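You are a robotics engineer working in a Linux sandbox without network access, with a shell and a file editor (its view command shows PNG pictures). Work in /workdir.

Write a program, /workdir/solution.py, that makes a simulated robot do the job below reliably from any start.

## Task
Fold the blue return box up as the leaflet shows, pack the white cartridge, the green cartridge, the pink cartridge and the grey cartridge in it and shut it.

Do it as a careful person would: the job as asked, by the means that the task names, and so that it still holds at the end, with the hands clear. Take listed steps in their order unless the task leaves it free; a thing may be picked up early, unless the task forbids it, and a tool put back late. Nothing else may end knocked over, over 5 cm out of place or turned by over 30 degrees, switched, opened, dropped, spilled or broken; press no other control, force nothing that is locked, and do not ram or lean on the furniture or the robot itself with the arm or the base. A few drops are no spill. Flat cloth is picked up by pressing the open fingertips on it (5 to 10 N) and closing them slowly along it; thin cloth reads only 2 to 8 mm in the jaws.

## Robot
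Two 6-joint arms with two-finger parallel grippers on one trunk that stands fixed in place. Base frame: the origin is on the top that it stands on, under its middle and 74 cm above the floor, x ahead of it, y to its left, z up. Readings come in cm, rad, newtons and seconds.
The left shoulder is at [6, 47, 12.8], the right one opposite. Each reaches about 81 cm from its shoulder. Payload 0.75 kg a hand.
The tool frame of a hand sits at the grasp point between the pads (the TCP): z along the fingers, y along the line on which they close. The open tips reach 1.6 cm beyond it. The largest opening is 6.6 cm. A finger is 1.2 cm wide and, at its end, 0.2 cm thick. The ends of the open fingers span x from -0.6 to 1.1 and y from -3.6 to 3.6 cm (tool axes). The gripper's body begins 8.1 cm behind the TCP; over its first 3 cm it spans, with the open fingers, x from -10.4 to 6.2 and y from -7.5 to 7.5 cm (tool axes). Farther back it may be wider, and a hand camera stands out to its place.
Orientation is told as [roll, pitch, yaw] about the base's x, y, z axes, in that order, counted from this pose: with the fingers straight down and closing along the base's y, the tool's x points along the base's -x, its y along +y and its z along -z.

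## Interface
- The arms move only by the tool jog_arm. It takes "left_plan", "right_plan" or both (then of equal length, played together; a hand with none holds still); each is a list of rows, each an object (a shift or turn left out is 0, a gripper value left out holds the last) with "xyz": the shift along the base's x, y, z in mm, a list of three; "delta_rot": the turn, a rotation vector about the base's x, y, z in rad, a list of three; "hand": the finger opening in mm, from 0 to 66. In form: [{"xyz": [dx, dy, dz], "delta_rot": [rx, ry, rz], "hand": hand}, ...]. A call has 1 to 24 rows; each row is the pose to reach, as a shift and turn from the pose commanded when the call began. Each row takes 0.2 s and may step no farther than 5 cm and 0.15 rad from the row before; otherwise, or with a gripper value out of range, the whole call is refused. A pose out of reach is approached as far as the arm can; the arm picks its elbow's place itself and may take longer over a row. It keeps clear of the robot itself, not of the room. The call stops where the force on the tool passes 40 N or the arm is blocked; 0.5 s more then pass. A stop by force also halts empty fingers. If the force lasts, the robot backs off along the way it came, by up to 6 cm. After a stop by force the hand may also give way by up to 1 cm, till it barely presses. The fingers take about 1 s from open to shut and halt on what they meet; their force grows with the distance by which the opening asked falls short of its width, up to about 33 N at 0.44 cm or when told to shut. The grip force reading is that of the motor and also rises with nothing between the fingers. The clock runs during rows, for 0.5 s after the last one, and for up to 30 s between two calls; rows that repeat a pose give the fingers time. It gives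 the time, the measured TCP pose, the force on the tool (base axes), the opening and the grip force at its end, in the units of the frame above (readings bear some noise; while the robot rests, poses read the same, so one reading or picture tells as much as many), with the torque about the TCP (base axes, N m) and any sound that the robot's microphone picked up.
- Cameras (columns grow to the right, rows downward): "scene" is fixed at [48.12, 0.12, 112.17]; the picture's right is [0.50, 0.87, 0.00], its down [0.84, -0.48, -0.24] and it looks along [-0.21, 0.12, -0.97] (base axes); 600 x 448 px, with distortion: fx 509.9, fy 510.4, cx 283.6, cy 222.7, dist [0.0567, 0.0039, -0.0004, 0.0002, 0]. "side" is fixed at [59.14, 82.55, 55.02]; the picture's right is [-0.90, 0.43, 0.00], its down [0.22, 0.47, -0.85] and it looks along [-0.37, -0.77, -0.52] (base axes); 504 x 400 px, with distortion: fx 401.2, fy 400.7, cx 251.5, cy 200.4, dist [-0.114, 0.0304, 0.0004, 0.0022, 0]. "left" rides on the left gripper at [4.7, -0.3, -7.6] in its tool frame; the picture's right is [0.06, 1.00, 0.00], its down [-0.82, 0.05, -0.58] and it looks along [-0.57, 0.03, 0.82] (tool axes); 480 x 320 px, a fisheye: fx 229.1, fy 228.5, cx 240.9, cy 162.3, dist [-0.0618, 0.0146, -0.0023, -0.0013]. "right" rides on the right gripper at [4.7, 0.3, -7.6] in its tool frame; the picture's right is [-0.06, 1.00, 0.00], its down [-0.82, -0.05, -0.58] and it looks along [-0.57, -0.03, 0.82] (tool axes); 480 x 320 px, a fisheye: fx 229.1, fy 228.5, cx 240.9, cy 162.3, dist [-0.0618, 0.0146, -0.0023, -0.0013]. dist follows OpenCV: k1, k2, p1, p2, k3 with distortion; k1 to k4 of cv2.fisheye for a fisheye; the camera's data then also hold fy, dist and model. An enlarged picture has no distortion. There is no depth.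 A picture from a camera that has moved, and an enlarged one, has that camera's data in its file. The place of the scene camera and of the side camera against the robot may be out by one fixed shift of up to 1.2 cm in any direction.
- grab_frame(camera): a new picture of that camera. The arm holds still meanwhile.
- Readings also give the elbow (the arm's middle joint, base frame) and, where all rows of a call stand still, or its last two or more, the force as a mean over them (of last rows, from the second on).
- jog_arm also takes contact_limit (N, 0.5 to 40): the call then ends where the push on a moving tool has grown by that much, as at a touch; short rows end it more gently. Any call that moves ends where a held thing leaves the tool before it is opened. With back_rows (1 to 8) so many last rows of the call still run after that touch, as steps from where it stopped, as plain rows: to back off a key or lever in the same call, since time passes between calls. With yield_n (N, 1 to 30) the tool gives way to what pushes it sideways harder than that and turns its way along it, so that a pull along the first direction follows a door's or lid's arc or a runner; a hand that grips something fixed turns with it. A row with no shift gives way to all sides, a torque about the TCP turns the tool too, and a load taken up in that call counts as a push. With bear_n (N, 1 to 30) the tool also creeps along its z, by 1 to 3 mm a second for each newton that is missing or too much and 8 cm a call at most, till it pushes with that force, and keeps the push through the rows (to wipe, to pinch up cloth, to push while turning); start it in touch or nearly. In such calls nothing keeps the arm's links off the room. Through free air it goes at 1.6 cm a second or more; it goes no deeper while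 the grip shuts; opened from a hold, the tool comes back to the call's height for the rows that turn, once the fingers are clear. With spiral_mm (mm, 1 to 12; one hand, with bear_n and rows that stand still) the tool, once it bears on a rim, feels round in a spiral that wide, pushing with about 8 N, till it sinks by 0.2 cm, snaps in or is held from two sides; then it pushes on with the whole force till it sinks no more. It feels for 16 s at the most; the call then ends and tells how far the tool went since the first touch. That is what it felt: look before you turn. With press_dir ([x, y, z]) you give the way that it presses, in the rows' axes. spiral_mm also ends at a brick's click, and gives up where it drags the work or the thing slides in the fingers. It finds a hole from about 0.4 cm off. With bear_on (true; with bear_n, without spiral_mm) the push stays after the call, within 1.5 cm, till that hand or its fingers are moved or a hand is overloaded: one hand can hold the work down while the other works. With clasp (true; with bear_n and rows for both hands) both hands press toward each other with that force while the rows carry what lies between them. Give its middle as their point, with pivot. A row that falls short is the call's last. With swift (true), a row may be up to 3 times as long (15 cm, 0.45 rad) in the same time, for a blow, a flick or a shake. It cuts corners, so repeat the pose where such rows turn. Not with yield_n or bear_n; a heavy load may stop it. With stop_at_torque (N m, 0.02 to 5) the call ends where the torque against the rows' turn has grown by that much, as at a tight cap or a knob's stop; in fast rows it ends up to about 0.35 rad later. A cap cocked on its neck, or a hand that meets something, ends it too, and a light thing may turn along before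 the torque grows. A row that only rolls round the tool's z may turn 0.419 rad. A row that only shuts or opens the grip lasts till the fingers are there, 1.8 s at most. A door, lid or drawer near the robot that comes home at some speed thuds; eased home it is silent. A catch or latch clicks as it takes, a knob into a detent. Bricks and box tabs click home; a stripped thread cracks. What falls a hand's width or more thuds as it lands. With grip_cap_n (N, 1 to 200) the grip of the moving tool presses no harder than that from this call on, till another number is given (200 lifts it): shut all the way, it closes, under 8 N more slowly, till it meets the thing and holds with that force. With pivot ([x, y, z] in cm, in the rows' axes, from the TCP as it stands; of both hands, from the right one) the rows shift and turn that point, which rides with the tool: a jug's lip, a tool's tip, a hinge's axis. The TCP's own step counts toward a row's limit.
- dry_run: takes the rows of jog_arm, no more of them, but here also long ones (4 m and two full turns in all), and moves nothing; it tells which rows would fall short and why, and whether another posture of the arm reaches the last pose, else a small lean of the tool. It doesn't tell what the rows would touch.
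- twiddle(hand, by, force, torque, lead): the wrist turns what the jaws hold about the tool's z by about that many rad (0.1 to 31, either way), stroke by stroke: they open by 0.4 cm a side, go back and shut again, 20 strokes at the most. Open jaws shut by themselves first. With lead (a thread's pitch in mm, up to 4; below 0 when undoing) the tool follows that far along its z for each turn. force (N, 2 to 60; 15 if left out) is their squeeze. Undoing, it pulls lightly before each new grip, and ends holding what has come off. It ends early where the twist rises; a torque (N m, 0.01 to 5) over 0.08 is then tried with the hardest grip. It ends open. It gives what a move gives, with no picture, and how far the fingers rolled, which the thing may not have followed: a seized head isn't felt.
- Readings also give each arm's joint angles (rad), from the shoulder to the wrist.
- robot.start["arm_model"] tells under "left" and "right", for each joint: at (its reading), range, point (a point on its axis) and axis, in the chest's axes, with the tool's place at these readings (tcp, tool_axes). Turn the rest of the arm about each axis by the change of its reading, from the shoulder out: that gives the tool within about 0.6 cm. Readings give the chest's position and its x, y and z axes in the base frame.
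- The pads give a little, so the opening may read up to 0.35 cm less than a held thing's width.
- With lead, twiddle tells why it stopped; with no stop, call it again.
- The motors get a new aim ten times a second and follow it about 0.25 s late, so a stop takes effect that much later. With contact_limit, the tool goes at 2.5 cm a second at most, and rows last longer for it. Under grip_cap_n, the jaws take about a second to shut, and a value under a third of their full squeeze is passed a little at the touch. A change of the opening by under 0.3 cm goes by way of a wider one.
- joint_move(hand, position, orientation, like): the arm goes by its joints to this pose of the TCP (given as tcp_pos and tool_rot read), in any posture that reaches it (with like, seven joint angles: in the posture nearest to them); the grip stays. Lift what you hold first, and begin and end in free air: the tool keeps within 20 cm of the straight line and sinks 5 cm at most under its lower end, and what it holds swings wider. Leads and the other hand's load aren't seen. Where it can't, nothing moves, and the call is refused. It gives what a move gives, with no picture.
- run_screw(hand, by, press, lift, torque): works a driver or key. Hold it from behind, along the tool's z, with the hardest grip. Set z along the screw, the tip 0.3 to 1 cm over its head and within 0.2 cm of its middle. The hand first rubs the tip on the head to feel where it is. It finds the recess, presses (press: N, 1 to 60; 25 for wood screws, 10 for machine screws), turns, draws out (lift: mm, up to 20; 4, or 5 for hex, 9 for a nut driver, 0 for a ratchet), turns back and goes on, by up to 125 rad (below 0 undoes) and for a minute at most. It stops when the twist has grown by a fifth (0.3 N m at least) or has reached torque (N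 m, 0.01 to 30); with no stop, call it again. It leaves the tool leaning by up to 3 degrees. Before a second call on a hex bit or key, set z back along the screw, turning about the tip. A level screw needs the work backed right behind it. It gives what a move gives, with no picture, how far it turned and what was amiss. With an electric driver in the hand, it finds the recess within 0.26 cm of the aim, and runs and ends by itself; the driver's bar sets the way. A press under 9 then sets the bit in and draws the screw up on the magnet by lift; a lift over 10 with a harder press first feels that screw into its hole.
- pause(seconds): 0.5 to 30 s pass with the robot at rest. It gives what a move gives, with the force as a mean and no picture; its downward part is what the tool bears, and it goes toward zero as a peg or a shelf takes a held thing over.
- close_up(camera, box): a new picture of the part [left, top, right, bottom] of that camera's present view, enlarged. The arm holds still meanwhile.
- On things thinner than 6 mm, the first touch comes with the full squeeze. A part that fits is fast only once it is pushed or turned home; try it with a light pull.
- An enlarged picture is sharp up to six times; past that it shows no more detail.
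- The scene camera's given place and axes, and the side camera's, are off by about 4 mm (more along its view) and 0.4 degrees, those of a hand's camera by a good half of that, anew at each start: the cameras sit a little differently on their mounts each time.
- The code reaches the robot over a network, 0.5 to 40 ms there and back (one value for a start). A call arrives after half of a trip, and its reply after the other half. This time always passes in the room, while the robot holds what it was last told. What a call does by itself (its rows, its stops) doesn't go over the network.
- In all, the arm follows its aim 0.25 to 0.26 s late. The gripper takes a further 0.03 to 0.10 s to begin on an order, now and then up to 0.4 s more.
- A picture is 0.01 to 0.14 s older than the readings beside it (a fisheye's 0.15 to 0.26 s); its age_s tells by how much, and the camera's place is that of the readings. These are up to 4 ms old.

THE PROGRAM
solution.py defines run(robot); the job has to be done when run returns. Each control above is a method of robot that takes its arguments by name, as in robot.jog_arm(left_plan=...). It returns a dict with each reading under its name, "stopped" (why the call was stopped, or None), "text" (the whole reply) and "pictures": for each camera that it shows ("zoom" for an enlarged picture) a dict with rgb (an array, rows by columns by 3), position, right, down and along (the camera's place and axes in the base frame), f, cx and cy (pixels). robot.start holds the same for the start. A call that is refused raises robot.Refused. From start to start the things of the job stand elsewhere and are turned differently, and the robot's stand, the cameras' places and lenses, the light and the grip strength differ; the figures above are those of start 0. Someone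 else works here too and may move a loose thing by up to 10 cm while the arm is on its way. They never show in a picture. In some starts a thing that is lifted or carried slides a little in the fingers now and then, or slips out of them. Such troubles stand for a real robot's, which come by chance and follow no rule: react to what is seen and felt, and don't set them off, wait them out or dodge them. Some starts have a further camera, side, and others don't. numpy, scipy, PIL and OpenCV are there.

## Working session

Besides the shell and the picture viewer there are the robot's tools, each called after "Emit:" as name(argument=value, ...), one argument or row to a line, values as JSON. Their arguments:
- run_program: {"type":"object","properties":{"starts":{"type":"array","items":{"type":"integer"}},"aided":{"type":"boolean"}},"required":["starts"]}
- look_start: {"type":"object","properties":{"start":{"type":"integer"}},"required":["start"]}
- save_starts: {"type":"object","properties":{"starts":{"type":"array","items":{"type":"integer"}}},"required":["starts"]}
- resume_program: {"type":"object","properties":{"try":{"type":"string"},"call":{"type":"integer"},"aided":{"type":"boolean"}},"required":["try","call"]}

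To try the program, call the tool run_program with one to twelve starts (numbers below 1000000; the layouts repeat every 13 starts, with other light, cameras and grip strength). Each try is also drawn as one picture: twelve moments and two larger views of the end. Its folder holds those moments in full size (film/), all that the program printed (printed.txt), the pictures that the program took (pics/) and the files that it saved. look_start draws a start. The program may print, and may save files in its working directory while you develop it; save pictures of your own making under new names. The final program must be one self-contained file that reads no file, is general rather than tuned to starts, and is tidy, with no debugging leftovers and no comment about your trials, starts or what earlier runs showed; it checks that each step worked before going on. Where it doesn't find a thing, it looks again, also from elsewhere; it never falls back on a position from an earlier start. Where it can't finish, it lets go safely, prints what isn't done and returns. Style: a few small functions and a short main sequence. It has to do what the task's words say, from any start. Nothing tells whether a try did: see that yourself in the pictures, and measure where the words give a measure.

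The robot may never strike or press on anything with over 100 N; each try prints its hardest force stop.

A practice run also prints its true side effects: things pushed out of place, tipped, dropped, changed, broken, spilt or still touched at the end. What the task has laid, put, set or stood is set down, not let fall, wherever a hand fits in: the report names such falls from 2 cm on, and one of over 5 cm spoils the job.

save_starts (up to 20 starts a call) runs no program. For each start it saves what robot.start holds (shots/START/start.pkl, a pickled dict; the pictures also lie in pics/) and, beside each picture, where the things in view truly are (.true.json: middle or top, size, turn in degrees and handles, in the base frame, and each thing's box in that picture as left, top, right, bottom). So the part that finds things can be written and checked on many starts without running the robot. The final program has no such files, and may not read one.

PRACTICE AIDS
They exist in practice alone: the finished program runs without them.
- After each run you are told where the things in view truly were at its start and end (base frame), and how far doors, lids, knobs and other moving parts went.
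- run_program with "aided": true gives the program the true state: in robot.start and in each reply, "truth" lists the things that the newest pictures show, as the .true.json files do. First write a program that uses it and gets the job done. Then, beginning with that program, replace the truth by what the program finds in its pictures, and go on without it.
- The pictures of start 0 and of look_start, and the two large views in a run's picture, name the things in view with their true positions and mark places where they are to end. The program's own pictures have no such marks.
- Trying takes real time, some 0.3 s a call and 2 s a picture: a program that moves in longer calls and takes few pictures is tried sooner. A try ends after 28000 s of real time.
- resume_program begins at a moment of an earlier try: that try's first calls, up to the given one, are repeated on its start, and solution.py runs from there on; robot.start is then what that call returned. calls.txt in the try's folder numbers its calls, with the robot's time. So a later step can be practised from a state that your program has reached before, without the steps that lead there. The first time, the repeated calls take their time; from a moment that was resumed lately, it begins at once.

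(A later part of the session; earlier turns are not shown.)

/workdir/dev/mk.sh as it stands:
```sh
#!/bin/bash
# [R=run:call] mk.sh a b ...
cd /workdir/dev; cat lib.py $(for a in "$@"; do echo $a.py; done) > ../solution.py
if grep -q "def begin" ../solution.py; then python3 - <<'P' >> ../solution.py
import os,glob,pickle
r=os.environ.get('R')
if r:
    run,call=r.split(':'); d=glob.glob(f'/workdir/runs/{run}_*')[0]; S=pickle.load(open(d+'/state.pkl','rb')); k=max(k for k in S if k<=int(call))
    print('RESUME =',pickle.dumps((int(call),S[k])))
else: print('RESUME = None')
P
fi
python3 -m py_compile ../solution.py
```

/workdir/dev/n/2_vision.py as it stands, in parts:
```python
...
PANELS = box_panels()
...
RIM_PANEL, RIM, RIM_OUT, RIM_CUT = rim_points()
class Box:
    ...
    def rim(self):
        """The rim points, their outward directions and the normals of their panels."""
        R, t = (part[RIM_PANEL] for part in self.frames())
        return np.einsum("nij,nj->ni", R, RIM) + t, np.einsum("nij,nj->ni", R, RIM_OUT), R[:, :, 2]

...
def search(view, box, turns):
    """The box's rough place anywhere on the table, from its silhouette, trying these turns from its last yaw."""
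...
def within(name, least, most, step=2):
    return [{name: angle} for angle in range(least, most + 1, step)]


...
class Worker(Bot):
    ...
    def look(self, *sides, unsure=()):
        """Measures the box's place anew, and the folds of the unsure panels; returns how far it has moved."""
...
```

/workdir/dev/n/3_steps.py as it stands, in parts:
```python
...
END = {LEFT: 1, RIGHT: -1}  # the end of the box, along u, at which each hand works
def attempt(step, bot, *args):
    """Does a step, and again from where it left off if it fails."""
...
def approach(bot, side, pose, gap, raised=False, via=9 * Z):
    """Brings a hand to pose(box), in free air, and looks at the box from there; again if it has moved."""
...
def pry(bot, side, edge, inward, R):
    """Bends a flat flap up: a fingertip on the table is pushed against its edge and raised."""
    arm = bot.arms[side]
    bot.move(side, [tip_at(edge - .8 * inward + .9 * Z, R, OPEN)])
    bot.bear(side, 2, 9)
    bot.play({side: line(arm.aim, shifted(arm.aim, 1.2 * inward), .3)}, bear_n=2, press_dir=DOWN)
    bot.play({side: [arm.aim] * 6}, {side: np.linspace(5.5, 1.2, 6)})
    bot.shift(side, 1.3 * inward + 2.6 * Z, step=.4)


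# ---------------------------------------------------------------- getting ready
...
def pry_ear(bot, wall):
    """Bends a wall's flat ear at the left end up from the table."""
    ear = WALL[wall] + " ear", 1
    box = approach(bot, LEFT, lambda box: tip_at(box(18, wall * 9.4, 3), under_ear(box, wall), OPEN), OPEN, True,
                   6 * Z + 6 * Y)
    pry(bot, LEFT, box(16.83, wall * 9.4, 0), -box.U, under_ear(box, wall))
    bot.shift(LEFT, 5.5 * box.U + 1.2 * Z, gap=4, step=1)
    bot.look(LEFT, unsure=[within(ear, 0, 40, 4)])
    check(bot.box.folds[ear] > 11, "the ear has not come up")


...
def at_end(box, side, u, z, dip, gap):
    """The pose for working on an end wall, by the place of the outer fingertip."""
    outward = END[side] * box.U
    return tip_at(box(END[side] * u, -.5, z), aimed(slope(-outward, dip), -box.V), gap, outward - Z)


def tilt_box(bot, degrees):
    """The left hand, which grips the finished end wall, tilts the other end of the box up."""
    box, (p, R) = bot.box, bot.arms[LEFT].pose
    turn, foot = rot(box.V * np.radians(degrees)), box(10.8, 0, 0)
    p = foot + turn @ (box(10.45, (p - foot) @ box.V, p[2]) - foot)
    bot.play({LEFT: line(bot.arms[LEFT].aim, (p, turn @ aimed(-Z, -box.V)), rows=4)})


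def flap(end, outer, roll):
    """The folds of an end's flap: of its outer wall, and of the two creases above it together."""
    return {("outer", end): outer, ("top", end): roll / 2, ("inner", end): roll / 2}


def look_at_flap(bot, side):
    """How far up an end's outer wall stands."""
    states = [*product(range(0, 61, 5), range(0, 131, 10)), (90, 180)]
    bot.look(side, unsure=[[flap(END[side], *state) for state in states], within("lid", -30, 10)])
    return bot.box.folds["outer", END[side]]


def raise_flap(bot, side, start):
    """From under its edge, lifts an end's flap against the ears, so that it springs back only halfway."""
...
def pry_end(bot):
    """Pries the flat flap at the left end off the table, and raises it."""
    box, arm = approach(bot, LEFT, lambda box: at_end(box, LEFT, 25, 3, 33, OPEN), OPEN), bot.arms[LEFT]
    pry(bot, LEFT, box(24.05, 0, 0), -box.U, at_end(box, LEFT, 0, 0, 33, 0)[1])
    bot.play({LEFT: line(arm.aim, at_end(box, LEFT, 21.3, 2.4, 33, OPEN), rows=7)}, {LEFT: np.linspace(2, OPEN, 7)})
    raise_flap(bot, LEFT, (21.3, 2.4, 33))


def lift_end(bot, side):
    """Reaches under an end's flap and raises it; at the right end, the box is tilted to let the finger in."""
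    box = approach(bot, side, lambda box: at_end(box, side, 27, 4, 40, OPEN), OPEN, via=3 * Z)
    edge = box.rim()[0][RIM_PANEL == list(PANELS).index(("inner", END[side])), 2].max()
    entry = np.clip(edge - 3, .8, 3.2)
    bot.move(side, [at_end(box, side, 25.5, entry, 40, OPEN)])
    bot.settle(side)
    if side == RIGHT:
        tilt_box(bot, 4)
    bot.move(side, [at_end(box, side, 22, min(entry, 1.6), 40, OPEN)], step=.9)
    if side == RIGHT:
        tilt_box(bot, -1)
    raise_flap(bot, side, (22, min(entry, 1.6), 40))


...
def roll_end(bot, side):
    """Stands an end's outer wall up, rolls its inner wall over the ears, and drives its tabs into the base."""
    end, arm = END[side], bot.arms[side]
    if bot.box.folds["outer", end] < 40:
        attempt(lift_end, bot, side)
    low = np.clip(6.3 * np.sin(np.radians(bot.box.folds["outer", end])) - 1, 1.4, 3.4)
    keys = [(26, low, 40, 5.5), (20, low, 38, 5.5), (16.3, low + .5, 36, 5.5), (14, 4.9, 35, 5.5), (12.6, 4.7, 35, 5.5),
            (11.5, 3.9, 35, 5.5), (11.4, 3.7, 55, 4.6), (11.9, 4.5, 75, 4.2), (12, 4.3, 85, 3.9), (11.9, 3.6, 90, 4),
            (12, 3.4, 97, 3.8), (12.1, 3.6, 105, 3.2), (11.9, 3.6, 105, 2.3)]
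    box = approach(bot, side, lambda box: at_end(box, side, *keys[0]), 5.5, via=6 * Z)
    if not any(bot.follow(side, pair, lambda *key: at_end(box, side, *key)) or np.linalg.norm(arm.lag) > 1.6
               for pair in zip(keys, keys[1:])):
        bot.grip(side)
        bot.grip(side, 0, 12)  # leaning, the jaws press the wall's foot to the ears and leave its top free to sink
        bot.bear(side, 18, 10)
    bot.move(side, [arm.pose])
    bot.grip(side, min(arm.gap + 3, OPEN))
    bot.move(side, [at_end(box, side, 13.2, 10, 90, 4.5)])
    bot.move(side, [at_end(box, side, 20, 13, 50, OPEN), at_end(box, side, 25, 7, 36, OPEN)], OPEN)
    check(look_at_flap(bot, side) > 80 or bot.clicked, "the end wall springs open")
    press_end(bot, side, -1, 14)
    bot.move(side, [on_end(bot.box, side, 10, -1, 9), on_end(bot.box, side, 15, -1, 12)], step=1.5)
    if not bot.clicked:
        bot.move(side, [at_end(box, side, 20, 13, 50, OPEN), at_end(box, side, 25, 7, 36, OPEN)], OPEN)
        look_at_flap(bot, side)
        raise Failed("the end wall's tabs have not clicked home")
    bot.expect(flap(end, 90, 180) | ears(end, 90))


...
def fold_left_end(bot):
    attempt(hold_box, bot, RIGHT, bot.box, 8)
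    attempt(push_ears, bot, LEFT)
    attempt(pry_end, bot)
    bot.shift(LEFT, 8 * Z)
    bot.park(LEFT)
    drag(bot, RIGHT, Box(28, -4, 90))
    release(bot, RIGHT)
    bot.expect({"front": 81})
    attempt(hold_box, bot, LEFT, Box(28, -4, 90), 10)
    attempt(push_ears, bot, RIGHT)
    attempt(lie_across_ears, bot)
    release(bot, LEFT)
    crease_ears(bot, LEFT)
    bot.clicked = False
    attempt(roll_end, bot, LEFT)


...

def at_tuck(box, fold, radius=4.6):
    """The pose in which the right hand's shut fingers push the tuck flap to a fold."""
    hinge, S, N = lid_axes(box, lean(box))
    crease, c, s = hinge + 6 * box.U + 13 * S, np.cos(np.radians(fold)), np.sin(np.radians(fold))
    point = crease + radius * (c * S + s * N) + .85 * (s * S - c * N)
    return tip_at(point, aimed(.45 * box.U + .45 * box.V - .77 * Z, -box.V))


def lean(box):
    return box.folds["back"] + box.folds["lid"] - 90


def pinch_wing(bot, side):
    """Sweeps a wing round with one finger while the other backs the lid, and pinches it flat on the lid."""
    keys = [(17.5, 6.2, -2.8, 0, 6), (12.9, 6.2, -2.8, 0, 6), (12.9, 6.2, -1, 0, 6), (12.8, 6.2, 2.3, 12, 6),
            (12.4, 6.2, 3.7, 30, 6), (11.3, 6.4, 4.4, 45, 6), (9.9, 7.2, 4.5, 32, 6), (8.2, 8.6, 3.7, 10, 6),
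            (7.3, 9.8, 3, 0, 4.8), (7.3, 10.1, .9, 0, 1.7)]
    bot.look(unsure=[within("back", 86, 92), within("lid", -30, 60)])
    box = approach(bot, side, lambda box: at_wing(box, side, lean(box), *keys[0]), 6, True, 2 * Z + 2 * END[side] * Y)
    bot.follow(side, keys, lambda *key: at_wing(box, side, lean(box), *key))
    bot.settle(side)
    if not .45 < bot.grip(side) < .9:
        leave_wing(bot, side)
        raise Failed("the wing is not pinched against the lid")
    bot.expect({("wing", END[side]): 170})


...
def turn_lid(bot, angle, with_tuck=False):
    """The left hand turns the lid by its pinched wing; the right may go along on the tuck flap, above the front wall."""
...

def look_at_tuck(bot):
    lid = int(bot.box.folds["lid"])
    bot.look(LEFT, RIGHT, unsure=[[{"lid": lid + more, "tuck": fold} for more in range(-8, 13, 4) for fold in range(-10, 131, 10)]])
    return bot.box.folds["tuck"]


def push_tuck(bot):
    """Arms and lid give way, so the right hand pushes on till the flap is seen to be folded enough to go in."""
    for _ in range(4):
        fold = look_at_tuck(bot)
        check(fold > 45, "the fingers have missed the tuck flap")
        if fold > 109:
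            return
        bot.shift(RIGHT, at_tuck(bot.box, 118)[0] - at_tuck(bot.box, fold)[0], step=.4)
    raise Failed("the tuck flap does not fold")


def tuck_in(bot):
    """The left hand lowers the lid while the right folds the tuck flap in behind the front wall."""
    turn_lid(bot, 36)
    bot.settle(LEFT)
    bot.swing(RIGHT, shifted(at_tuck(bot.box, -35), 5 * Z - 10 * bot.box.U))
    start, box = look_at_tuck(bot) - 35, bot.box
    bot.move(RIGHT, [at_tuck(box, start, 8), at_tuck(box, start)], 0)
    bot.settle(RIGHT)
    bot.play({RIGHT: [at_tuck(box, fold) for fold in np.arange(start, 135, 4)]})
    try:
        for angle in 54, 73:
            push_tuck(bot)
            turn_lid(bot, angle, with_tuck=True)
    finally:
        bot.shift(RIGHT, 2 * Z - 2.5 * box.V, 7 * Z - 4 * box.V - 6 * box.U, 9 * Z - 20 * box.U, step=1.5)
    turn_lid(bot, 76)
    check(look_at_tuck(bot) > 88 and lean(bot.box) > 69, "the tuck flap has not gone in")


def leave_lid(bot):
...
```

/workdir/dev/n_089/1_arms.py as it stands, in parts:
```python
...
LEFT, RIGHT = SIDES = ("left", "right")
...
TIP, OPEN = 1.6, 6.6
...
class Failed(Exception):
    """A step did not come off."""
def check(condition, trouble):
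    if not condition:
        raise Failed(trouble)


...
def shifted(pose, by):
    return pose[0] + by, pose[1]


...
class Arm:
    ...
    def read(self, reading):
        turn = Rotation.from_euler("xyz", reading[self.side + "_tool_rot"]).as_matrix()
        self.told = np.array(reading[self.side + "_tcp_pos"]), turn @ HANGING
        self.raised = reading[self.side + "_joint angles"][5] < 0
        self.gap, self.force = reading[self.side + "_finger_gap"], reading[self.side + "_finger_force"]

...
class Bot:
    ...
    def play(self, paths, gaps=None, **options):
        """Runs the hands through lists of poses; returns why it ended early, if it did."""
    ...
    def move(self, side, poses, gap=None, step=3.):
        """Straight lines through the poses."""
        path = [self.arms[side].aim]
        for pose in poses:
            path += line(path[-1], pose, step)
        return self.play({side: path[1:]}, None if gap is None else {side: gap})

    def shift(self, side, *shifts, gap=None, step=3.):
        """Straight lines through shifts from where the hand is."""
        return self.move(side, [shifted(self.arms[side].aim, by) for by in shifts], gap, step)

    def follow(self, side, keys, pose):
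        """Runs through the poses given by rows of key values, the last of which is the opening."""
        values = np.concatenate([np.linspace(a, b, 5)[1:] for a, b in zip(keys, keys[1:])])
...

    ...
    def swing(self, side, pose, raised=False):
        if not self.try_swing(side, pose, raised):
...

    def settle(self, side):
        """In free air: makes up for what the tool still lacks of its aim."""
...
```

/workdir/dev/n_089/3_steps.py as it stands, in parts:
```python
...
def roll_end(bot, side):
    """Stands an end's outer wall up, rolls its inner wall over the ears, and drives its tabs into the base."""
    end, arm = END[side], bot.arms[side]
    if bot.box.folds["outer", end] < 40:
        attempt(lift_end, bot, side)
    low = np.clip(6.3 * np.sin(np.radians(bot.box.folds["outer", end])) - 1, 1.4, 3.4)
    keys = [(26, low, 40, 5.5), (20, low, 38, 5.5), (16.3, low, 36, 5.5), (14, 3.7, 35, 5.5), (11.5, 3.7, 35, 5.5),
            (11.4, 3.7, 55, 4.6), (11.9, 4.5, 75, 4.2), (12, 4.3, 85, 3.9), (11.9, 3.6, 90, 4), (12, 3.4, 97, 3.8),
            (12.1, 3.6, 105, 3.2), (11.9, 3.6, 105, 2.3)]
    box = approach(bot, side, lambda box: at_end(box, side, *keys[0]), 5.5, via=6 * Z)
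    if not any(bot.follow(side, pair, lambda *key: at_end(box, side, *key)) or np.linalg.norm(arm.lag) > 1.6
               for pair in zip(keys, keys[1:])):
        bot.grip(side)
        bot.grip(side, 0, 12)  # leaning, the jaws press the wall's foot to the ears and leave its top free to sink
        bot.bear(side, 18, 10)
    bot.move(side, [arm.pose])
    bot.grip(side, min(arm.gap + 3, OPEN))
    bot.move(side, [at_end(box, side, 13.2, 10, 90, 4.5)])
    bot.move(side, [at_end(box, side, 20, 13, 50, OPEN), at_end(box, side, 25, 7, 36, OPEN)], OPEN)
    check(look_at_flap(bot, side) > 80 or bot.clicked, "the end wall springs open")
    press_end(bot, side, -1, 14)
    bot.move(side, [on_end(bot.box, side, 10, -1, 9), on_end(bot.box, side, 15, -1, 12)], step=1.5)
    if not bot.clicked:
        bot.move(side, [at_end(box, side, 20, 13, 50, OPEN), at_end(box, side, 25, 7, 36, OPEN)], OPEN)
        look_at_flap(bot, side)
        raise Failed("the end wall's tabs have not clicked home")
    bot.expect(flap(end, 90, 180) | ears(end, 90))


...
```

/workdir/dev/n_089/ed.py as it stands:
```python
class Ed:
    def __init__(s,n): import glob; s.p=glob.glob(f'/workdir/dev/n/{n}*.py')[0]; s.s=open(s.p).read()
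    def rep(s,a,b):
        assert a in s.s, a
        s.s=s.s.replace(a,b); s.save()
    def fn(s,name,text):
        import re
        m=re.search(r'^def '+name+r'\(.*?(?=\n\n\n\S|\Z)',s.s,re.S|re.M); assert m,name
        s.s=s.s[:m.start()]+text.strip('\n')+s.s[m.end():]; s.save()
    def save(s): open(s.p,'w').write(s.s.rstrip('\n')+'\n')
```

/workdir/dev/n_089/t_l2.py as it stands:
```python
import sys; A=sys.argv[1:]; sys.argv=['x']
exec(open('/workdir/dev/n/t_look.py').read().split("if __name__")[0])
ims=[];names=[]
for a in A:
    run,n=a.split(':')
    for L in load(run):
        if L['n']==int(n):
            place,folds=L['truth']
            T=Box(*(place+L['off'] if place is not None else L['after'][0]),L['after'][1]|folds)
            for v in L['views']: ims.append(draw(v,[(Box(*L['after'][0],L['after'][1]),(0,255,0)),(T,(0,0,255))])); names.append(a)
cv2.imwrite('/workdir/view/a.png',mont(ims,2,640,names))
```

```bash
cd /workdir/dev/n; grep -h "BRANCH\|JOINT" /workdir/runs/092_start*/log.txt | cut -c1-100 | head
python3 - <<'E'
from ed import Ed
import re
e=Ed('3_')
old=open('/workdir/dev/n_089/3_steps.py').read()
e.rep('''    bot.shift(side, 1.3 * inward + 2.6 * Z, step=.4)
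''','''    bot.shift(side, 1.3 * inward + 2.6 * Z, step=.4)
    bot.shift(side, -5.5 * inward + 1.2 * Z, gap=4, step=1)
''')
e.rep('''    bot.shift(LEFT, 5.5 * box.U + 1.2 * Z, gap=4, step=1)
''','')
m=re.search(r'^def raise_flap.*?\n\n\n',e.s,re.S|re.M); e.s=e.s.replace(m[0],''); e.save()
e.fn('pry_end',re.search(r'^def pry_end.*?\n\n\n',old,re.S|re.M)[0])
e.fn('look_at_flap','''
def look_at_flap(bot, side, *more):
    """How far up an end's outer wall stands."""
    states = [*product(range(0, 61, 5), range(0, 131, 10)), *more]
    bot.look(side, unsure=[[flap(END[side], *state) for state in states], within("lid", -30, 10)])
    return bot.box.folds["outer", END[side]]
''')
e.fn('lift_end','''
def lift_end(bot, side, dip=40, over=(7, 9)):
    """Lifts an end's flap against the ears and bends its inner wall over, so that it springs back only halfway."""
    box = approach(bot, side, lambda box: at_end(box, side, 27, 4, dip, OPEN), OPEN, via=3 * Z)
    edge = box.rim()[0][RIM_PANEL == list(PANELS).index(("inner", END[side])), 2].max()
    entry = np.clip(edge - 3, .6 if side == LEFT else .8, 3.2)
    bot.move(side, [at_end(box, side, 25.5, entry, dip, OPEN)])
    bot.settle(side)
    if side == LEFT:  # a flat flap's edge would stick on the pad, so it is raised before the finger slides under it
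        under = 22.2, 2.8
        bot.move(side, [at_end(box, side, *point, dip, OPEN) for point in ((23, entry), under)], step=.6)
    else:
        under = 22, min(entry, 1.6)
        tilt_box(bot, 4)
        bot.move(side, [at_end(box, side, *under, dip, OPEN)], step=.9)
        tilt_box(bot, -1)
    arc = [(10.8 + 8.2 * np.cos(angle), .15 + 8.2 * np.sin(angle), 36) for angle in np.radians([30, 55, 75, 92])]
    for keys in [(*under, dip), (19, 1, dip), *arc, (*over, 36)], [(*over, 36), (12, 9.3, 36), (21, 9, 36), (27, 7, 36)]:
        bot.follow(side, [(*key, OPEN) for key in keys], lambda *key: at_end(box, side, *key))
    check(look_at_flap(bot, side) > 24, "the end flap does not stay up")
''')
e.rep('''    attempt(pry_end, bot)
''','''    attempt(pry_end, bot)
    attempt(lift_end, bot, LEFT, 34, (10, 8.5))
''')
e.rep('''    keys = [(26, low, 40, 5.5), (20, low, 38, 5.5), (16.3, low + .5, 36, 5.5), (14, 4.9, 35, 5.5), (12.6, 4.7, 35, 5.5),
            (11.5, 3.9, 35, 5.5), (11.4, 3.7, 55, 4.6), (11.9, 4.5, 75, 4.2), (12, 4.3, 85, 3.9), (11.9, 3.6, 90, 4),
            (12, 3.4, 97, 3.8), (12.1, 3.6, 105, 3.2), (11.9, 3.6, 105, 2.3)]
''','''    keys = [(26, low, 40, 5.5), (20, low, 38, 5.5), (16.3, low, 36, 5.5), (14, 3.7, 35, 5.5), (11.5, 3.7, 35, 5.5),
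            (11.4, 3.7, 55, 4.6), (11.9, 4.5, 75, 4.2), (12, 4.3, 85, 3.9), (11.9, 3.6, 90, 4), (12, 3.4, 97, 3.8),
            (12.1, 3.6, 105, 3.2), (11.9, 3.6, 105, 2.3)]
''')
e.rep('check(look_at_flap(bot, side) > 80 or','check(look_at_flap(bot, side, (90, 180)) > 80 or')
e.rep('''        look_at_flap(bot, side)
        raise''','''        look_at_flap(bot, side, (90, 180))
        raise''')
e.rep('''    bot.look(unsure=[within("back", 86, 92), within("lid", -30, 60)])''','''    bot.look(unsure=[[{"back": 90, "lid": lid} for lid in range(-30, 61, 2)]])''')
e.rep('''    point = crease + radius * (c * S + s * N) + .85 * (s * S - c * N)''','''    point = crease + radius * (c * S + s * N) + .5 * (s * S - c * N)''')
e.rep('def at_tuck(box, fold, radius=4.6)','def at_tuck(box, fold, radius=4.7)')
e.fn('look_at_tuck','''
def look_at_tuck(bot, less, more):
    """The tuck flap's fold, which is at most so much less or more than it was."""
    lid, tuck = lean(bot.box), bot.box.folds.get("tuck", 0)
    states = product(np.arange(lid - 16, lid + 17, 4), np.arange(max(tuck - less, -10), min(tuck + more, 130) + 1, 8))
    bot.look(LEFT, RIGHT, unsure=[[{"back": 90, "lid": lid, "tuck": tuck} for lid, tuck in states]])
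    return bot.box.folds["tuck"]
''')
e.fn('push_tuck','''
def push_tuck(bot):
    """Pushes the tuck flap on in steps, looking after each, because lid and arms give way."""
    for _ in range(9):
        fold = look_at_tuck(bot, 16, 48)
        if fold > 109:
            return
        path = [at_tuck(bot.box, angle) for angle in np.linspace(fold, min(fold + 32, 121), 9)[1:]]
        bot.play({RIGHT: [shifted(pose, -bot.arms[RIGHT].lag) for pose in path]})
    raise Failed("the tuck flap does not fold")
''')
e.fn('tuck_in','''
def tuck_in(bot):
    """The left hand lowers the lid while the right folds the tuck flap in behind the front wall."""
    turn_lid(bot, 36)
    bot.settle(LEFT)
    bot.swing(RIGHT, shifted(at_tuck(bot.box, -35), 5 * Z - 10 * bot.box.U))
    fold, box = look_at_tuck(bot, 70, 8), bot.box
    bot.move(RIGHT, [at_tuck(box, fold - 40, 8), at_tuck(box, fold - 35)], 0)
    bot.settle(RIGHT)
    bot.play({RIGHT: [at_tuck(box, fold + more) for more in range(-30, 26, 5)]})
    try:
        for angle in 54, 73:
            push_tuck(bot)
            turn_lid(bot, angle, with_tuck=True)
    finally:
        bot.shift(RIGHT, 2 * Z - 2.5 * box.V, 7 * Z - 4 * box.V - 6 * box.U, 9 * Z - 20 * box.U, step=1.5)
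    turn_lid(bot, 76)
    check(look_at_tuck(bot, 70, 0) > 88 and lean(bot.box) > 69, "the tuck flap has not gone in")
''')
E
./lg.sh 092_start35 | awk '/>> fold_wings/{f=1} />> tuck_in/{exit} f' | grep -v ">>" | cut -c1-150 | tail -14;  ./lg.sh 092_start26 | awk '/>> tuck_in/{f=1} f' | grep -v ">>" | cut -c1-150 | head -14; grep -n ">> tuck_in" /workdir/runs/092_start3[15]/log.txt | head -5; python3 t_l2.py 092_start35:777 092_start28:297
```

```text
719 grip 0.0 r tip [-7.2 6.3 16.7] F [1 2 -1] gap 0.49
723 look r [29.2 -1.2 89.5] err [-0.4 0.1 0.5] w-=95/94
726 grip 4.0 l tip [3.2 -6.9 3.8] F [5 -6 2] gap 4.0
727 lag [0.2 0 -1.2] l tip [17.3 -9.7 13.3] F [13 -10 1] gap 4.0
729 look [29.1 -0.5 86.4] err [-0.5 0.1 0.4]
737 look r [29 -0.6 85.9] err [-0.6 0.1 -0.1]
740 grip 0.0 r tip [-2.6 -6.4 3.1] F [10 10 -1] gap 0.2
741 look [28.5 -0.4 85.7] err [-0.5 0.2 0.7]
744 look [28.1 -3.5 89.2] err [-0.3 0.1 0.2]
745 bear 14 r tip [-2.6 -7 3.1] F [3 4 18] gap 0.2
746 look [28 -3.5 89.6] err [-0.4 0.1 0.6] B=92/90 L=-1
748 look [28.1 -3.5 89.7] err [-0.4 0.2 0.7]
763 grip 0.0 l tip [7.1 6.1 16.8] F [-0 6 -0] gap 0.67
765 grip 4.0 r tip [-3 -6.9 3.3] F [-5 -3 -2] gap 4.01
777 look lr [28.2 -3.8 87.2] L=33/33 w+=170/172 T=-1/-0
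789 look lr [27.1 -3.8 87] L=36/36 T=108/110
795 look lr [27 -3.9 86.7] T=120/121
801 look lr [27 -3.8 86.2] L=54/54 T=123/123
802 lag [-0.3 1 0.2] l tip [7 -2.6 9.4] F [-14 5 11] gap 0.54
802 lag [-1 -0.8 -0.7] r tip [5.1 -5.4 7.5] F [12 5 -3] gap 0.0
809 look lr [27.2 -3.6 85.5] L=78/76 T=130/101
822 bear 7 r tip [-9.4 -3.6 6.5] F [1 -4 12] gap 0.0
830 look lr [27.2 -3.8 85.4] L=76 w+=92/103
842 bear 8 r tip [-0 -4.1 6.3] F [1 -1 13] gap 0.0
843 lag [0.2 0.2 1.2] r tip [-18.8 -3.3 7.2] F [2 2 4] gap 6.54
844 look [27 -4.5 84.8] B=90 L=90 T=90
848 grip 4.5 l tip [20.9 -2.7 13.7] F [-4 2 -0] gap 4.51
852 lag [0.3 0.3 1] r tip [-18 -3.1 7.9] F [1 -1 -7] gap 6.54
/workdir/runs/092_start31/log.txt:284:826 >> tuck_in[] t 1020
/workdir/runs/092_start31/log.txt:294:847 >> tuck_in[] t 1060
/workdir/runs/092_start31/log.txt:304:869 >> tuck_in[] t 1093
/workdir/runs/092_start35/log.txt:276:766 >> tuck_in[] t 1010
/workdir/runs/092_start35/log.txt:285:789 >> tuck_in[] t 1044
```

View /workdir/view/a.png

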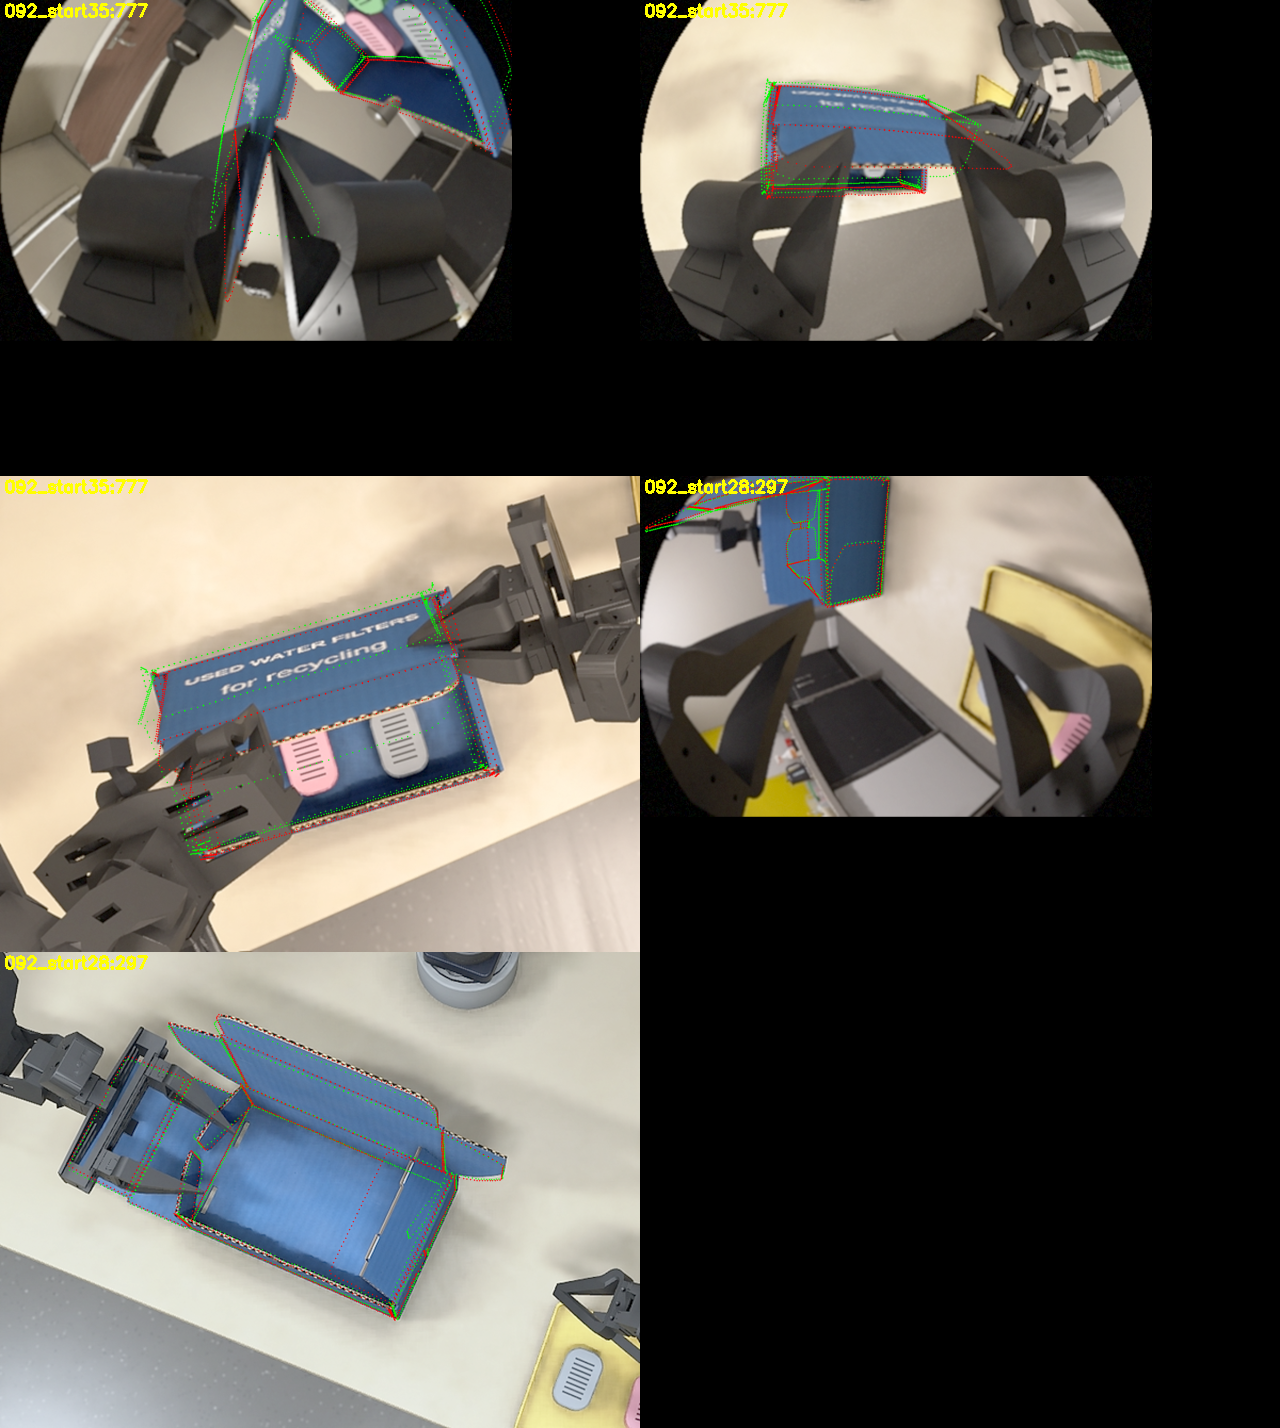

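```bash
cd /workdir/dev/n && ls -la && cat mk.sh && wc -l *.py
```

```text
total 160
drwxr-xr-x 2 agent agent  4096 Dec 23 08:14 .
drwxr-xr-x 6 agent agent  4096 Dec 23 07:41 ..
-rw-r--r-- 1 agent agent 11549 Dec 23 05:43 1_arms.py
-rw-r--r-- 1 agent agent 17504 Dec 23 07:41 2_vision.py
-rw-r--r-- 1 agent agent 32175 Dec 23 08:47 3_steps.py
-rw-r--r-- 1 agent agent   585 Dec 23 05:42 4_main.py
-rw-r--r-- 1 agent agent  8448 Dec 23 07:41 dbg.py
-rw-r--r-- 1 agent agent   458 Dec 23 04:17 ed.py
-rwxr-xr-x 1 agent agent  1211 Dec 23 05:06 lg.sh
-rwxr-xr-x 1 agent agent   940 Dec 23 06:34 mk.sh
-rwxr-xr-x 1 agent agent   376 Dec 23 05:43 sum.sh
-rw-r--r-- 1 agent agent  1758 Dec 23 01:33 t_cal.py
-rw-r--r-- 1 agent agent  1653 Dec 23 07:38 t_car.py
-rw-r--r-- 1 agent agent  2078 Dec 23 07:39 t_car2.py
-rw-r--r-- 1 agent agent   804 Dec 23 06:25 t_ear.py
-rw-r--r-- 1 agent agent   911 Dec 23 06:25 t_ear2.py
-rw-r--r-- 1 agent agent   642 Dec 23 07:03 t_ear3.py
-rw-r--r-- 1 agent agent  1066 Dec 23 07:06 t_ear4.py
-rw-r--r-- 1 agent agent   639 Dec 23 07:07 t_ear5.py
-rw-r--r-- 1 agent agent   536 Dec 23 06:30 t_l2.py
-rw-r--r-- 1 agent agent   855 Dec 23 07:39 t_lid.py
-rw-r--r-- 1 agent agent  1721 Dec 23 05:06 t_look.py
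-rw-r--r-- 1 agent agent  1050 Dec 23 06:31 t_m2.py
-rw-r--r-- 1 agent agent  1330 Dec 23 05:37 t_meas.py
-rw-r--r-- 1 agent agent   611 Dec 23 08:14 t_shut.py
#!/bin/bash
# mk.sh [clean] | [R=run_startS:call] mk.sh 'statements of rest(bot)'
cd /workdir/dev/n; cat [1-9]_*.py > ../../solution.py
if [ "$1" != clean ]; then
python3 - "$1" <<'P' >> ../../solution.py
import os,glob,pickle,sys,re
src=''.join(open(f).read() for f in sorted(glob.glob('[3-9]_*.py')))
names=[n for n in re.findall(r'^def (\w+)\(bot',src,re.M) if n not in ("let_go",'approach','pry','park','attempt')]
print('\nSTEPS =',repr(' '.join(names)))
print('PEEK =',repr(os.environ.get('P','')));print('TELL =',repr(os.environ.get('T','')))
r=os.environ.get('R')
if r:
    run,call=r.split(':'); d=glob.glob(f'/workdir/runs/{run}')[0]; S=pickle.load(open(d+'/state.pkl','rb'))
    print('RESUME =',pickle.dumps((int(call),S[int(call)])))
    print('def rest(bot):\n'+''.join('    '+l+'\n' for l in sys.argv[1].split('\n')))
else: print('RESUME = None')
P
cat dbg.py >> ../../solution.py; fi
python3 -m py_compile ../../solution.py
  274 1_arms.py
  352 2_vision.py
  728 3_steps.py
   15 4_main.py
  132 dbg.py
   10 ed.py
   23 t_cal.py
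   24 t_car.py
   31 t_car2.py
   12 t_ear.py
   14 t_ear2.py
    9 t_ear3.py
   13 t_ear4.py
    9 t_ear5.py
   11 t_l2.py
   15 t_lid.py
   32 t_look.py
   20 t_m2.py
   20 t_meas.py
    9 t_shut.py
 1753 total
```

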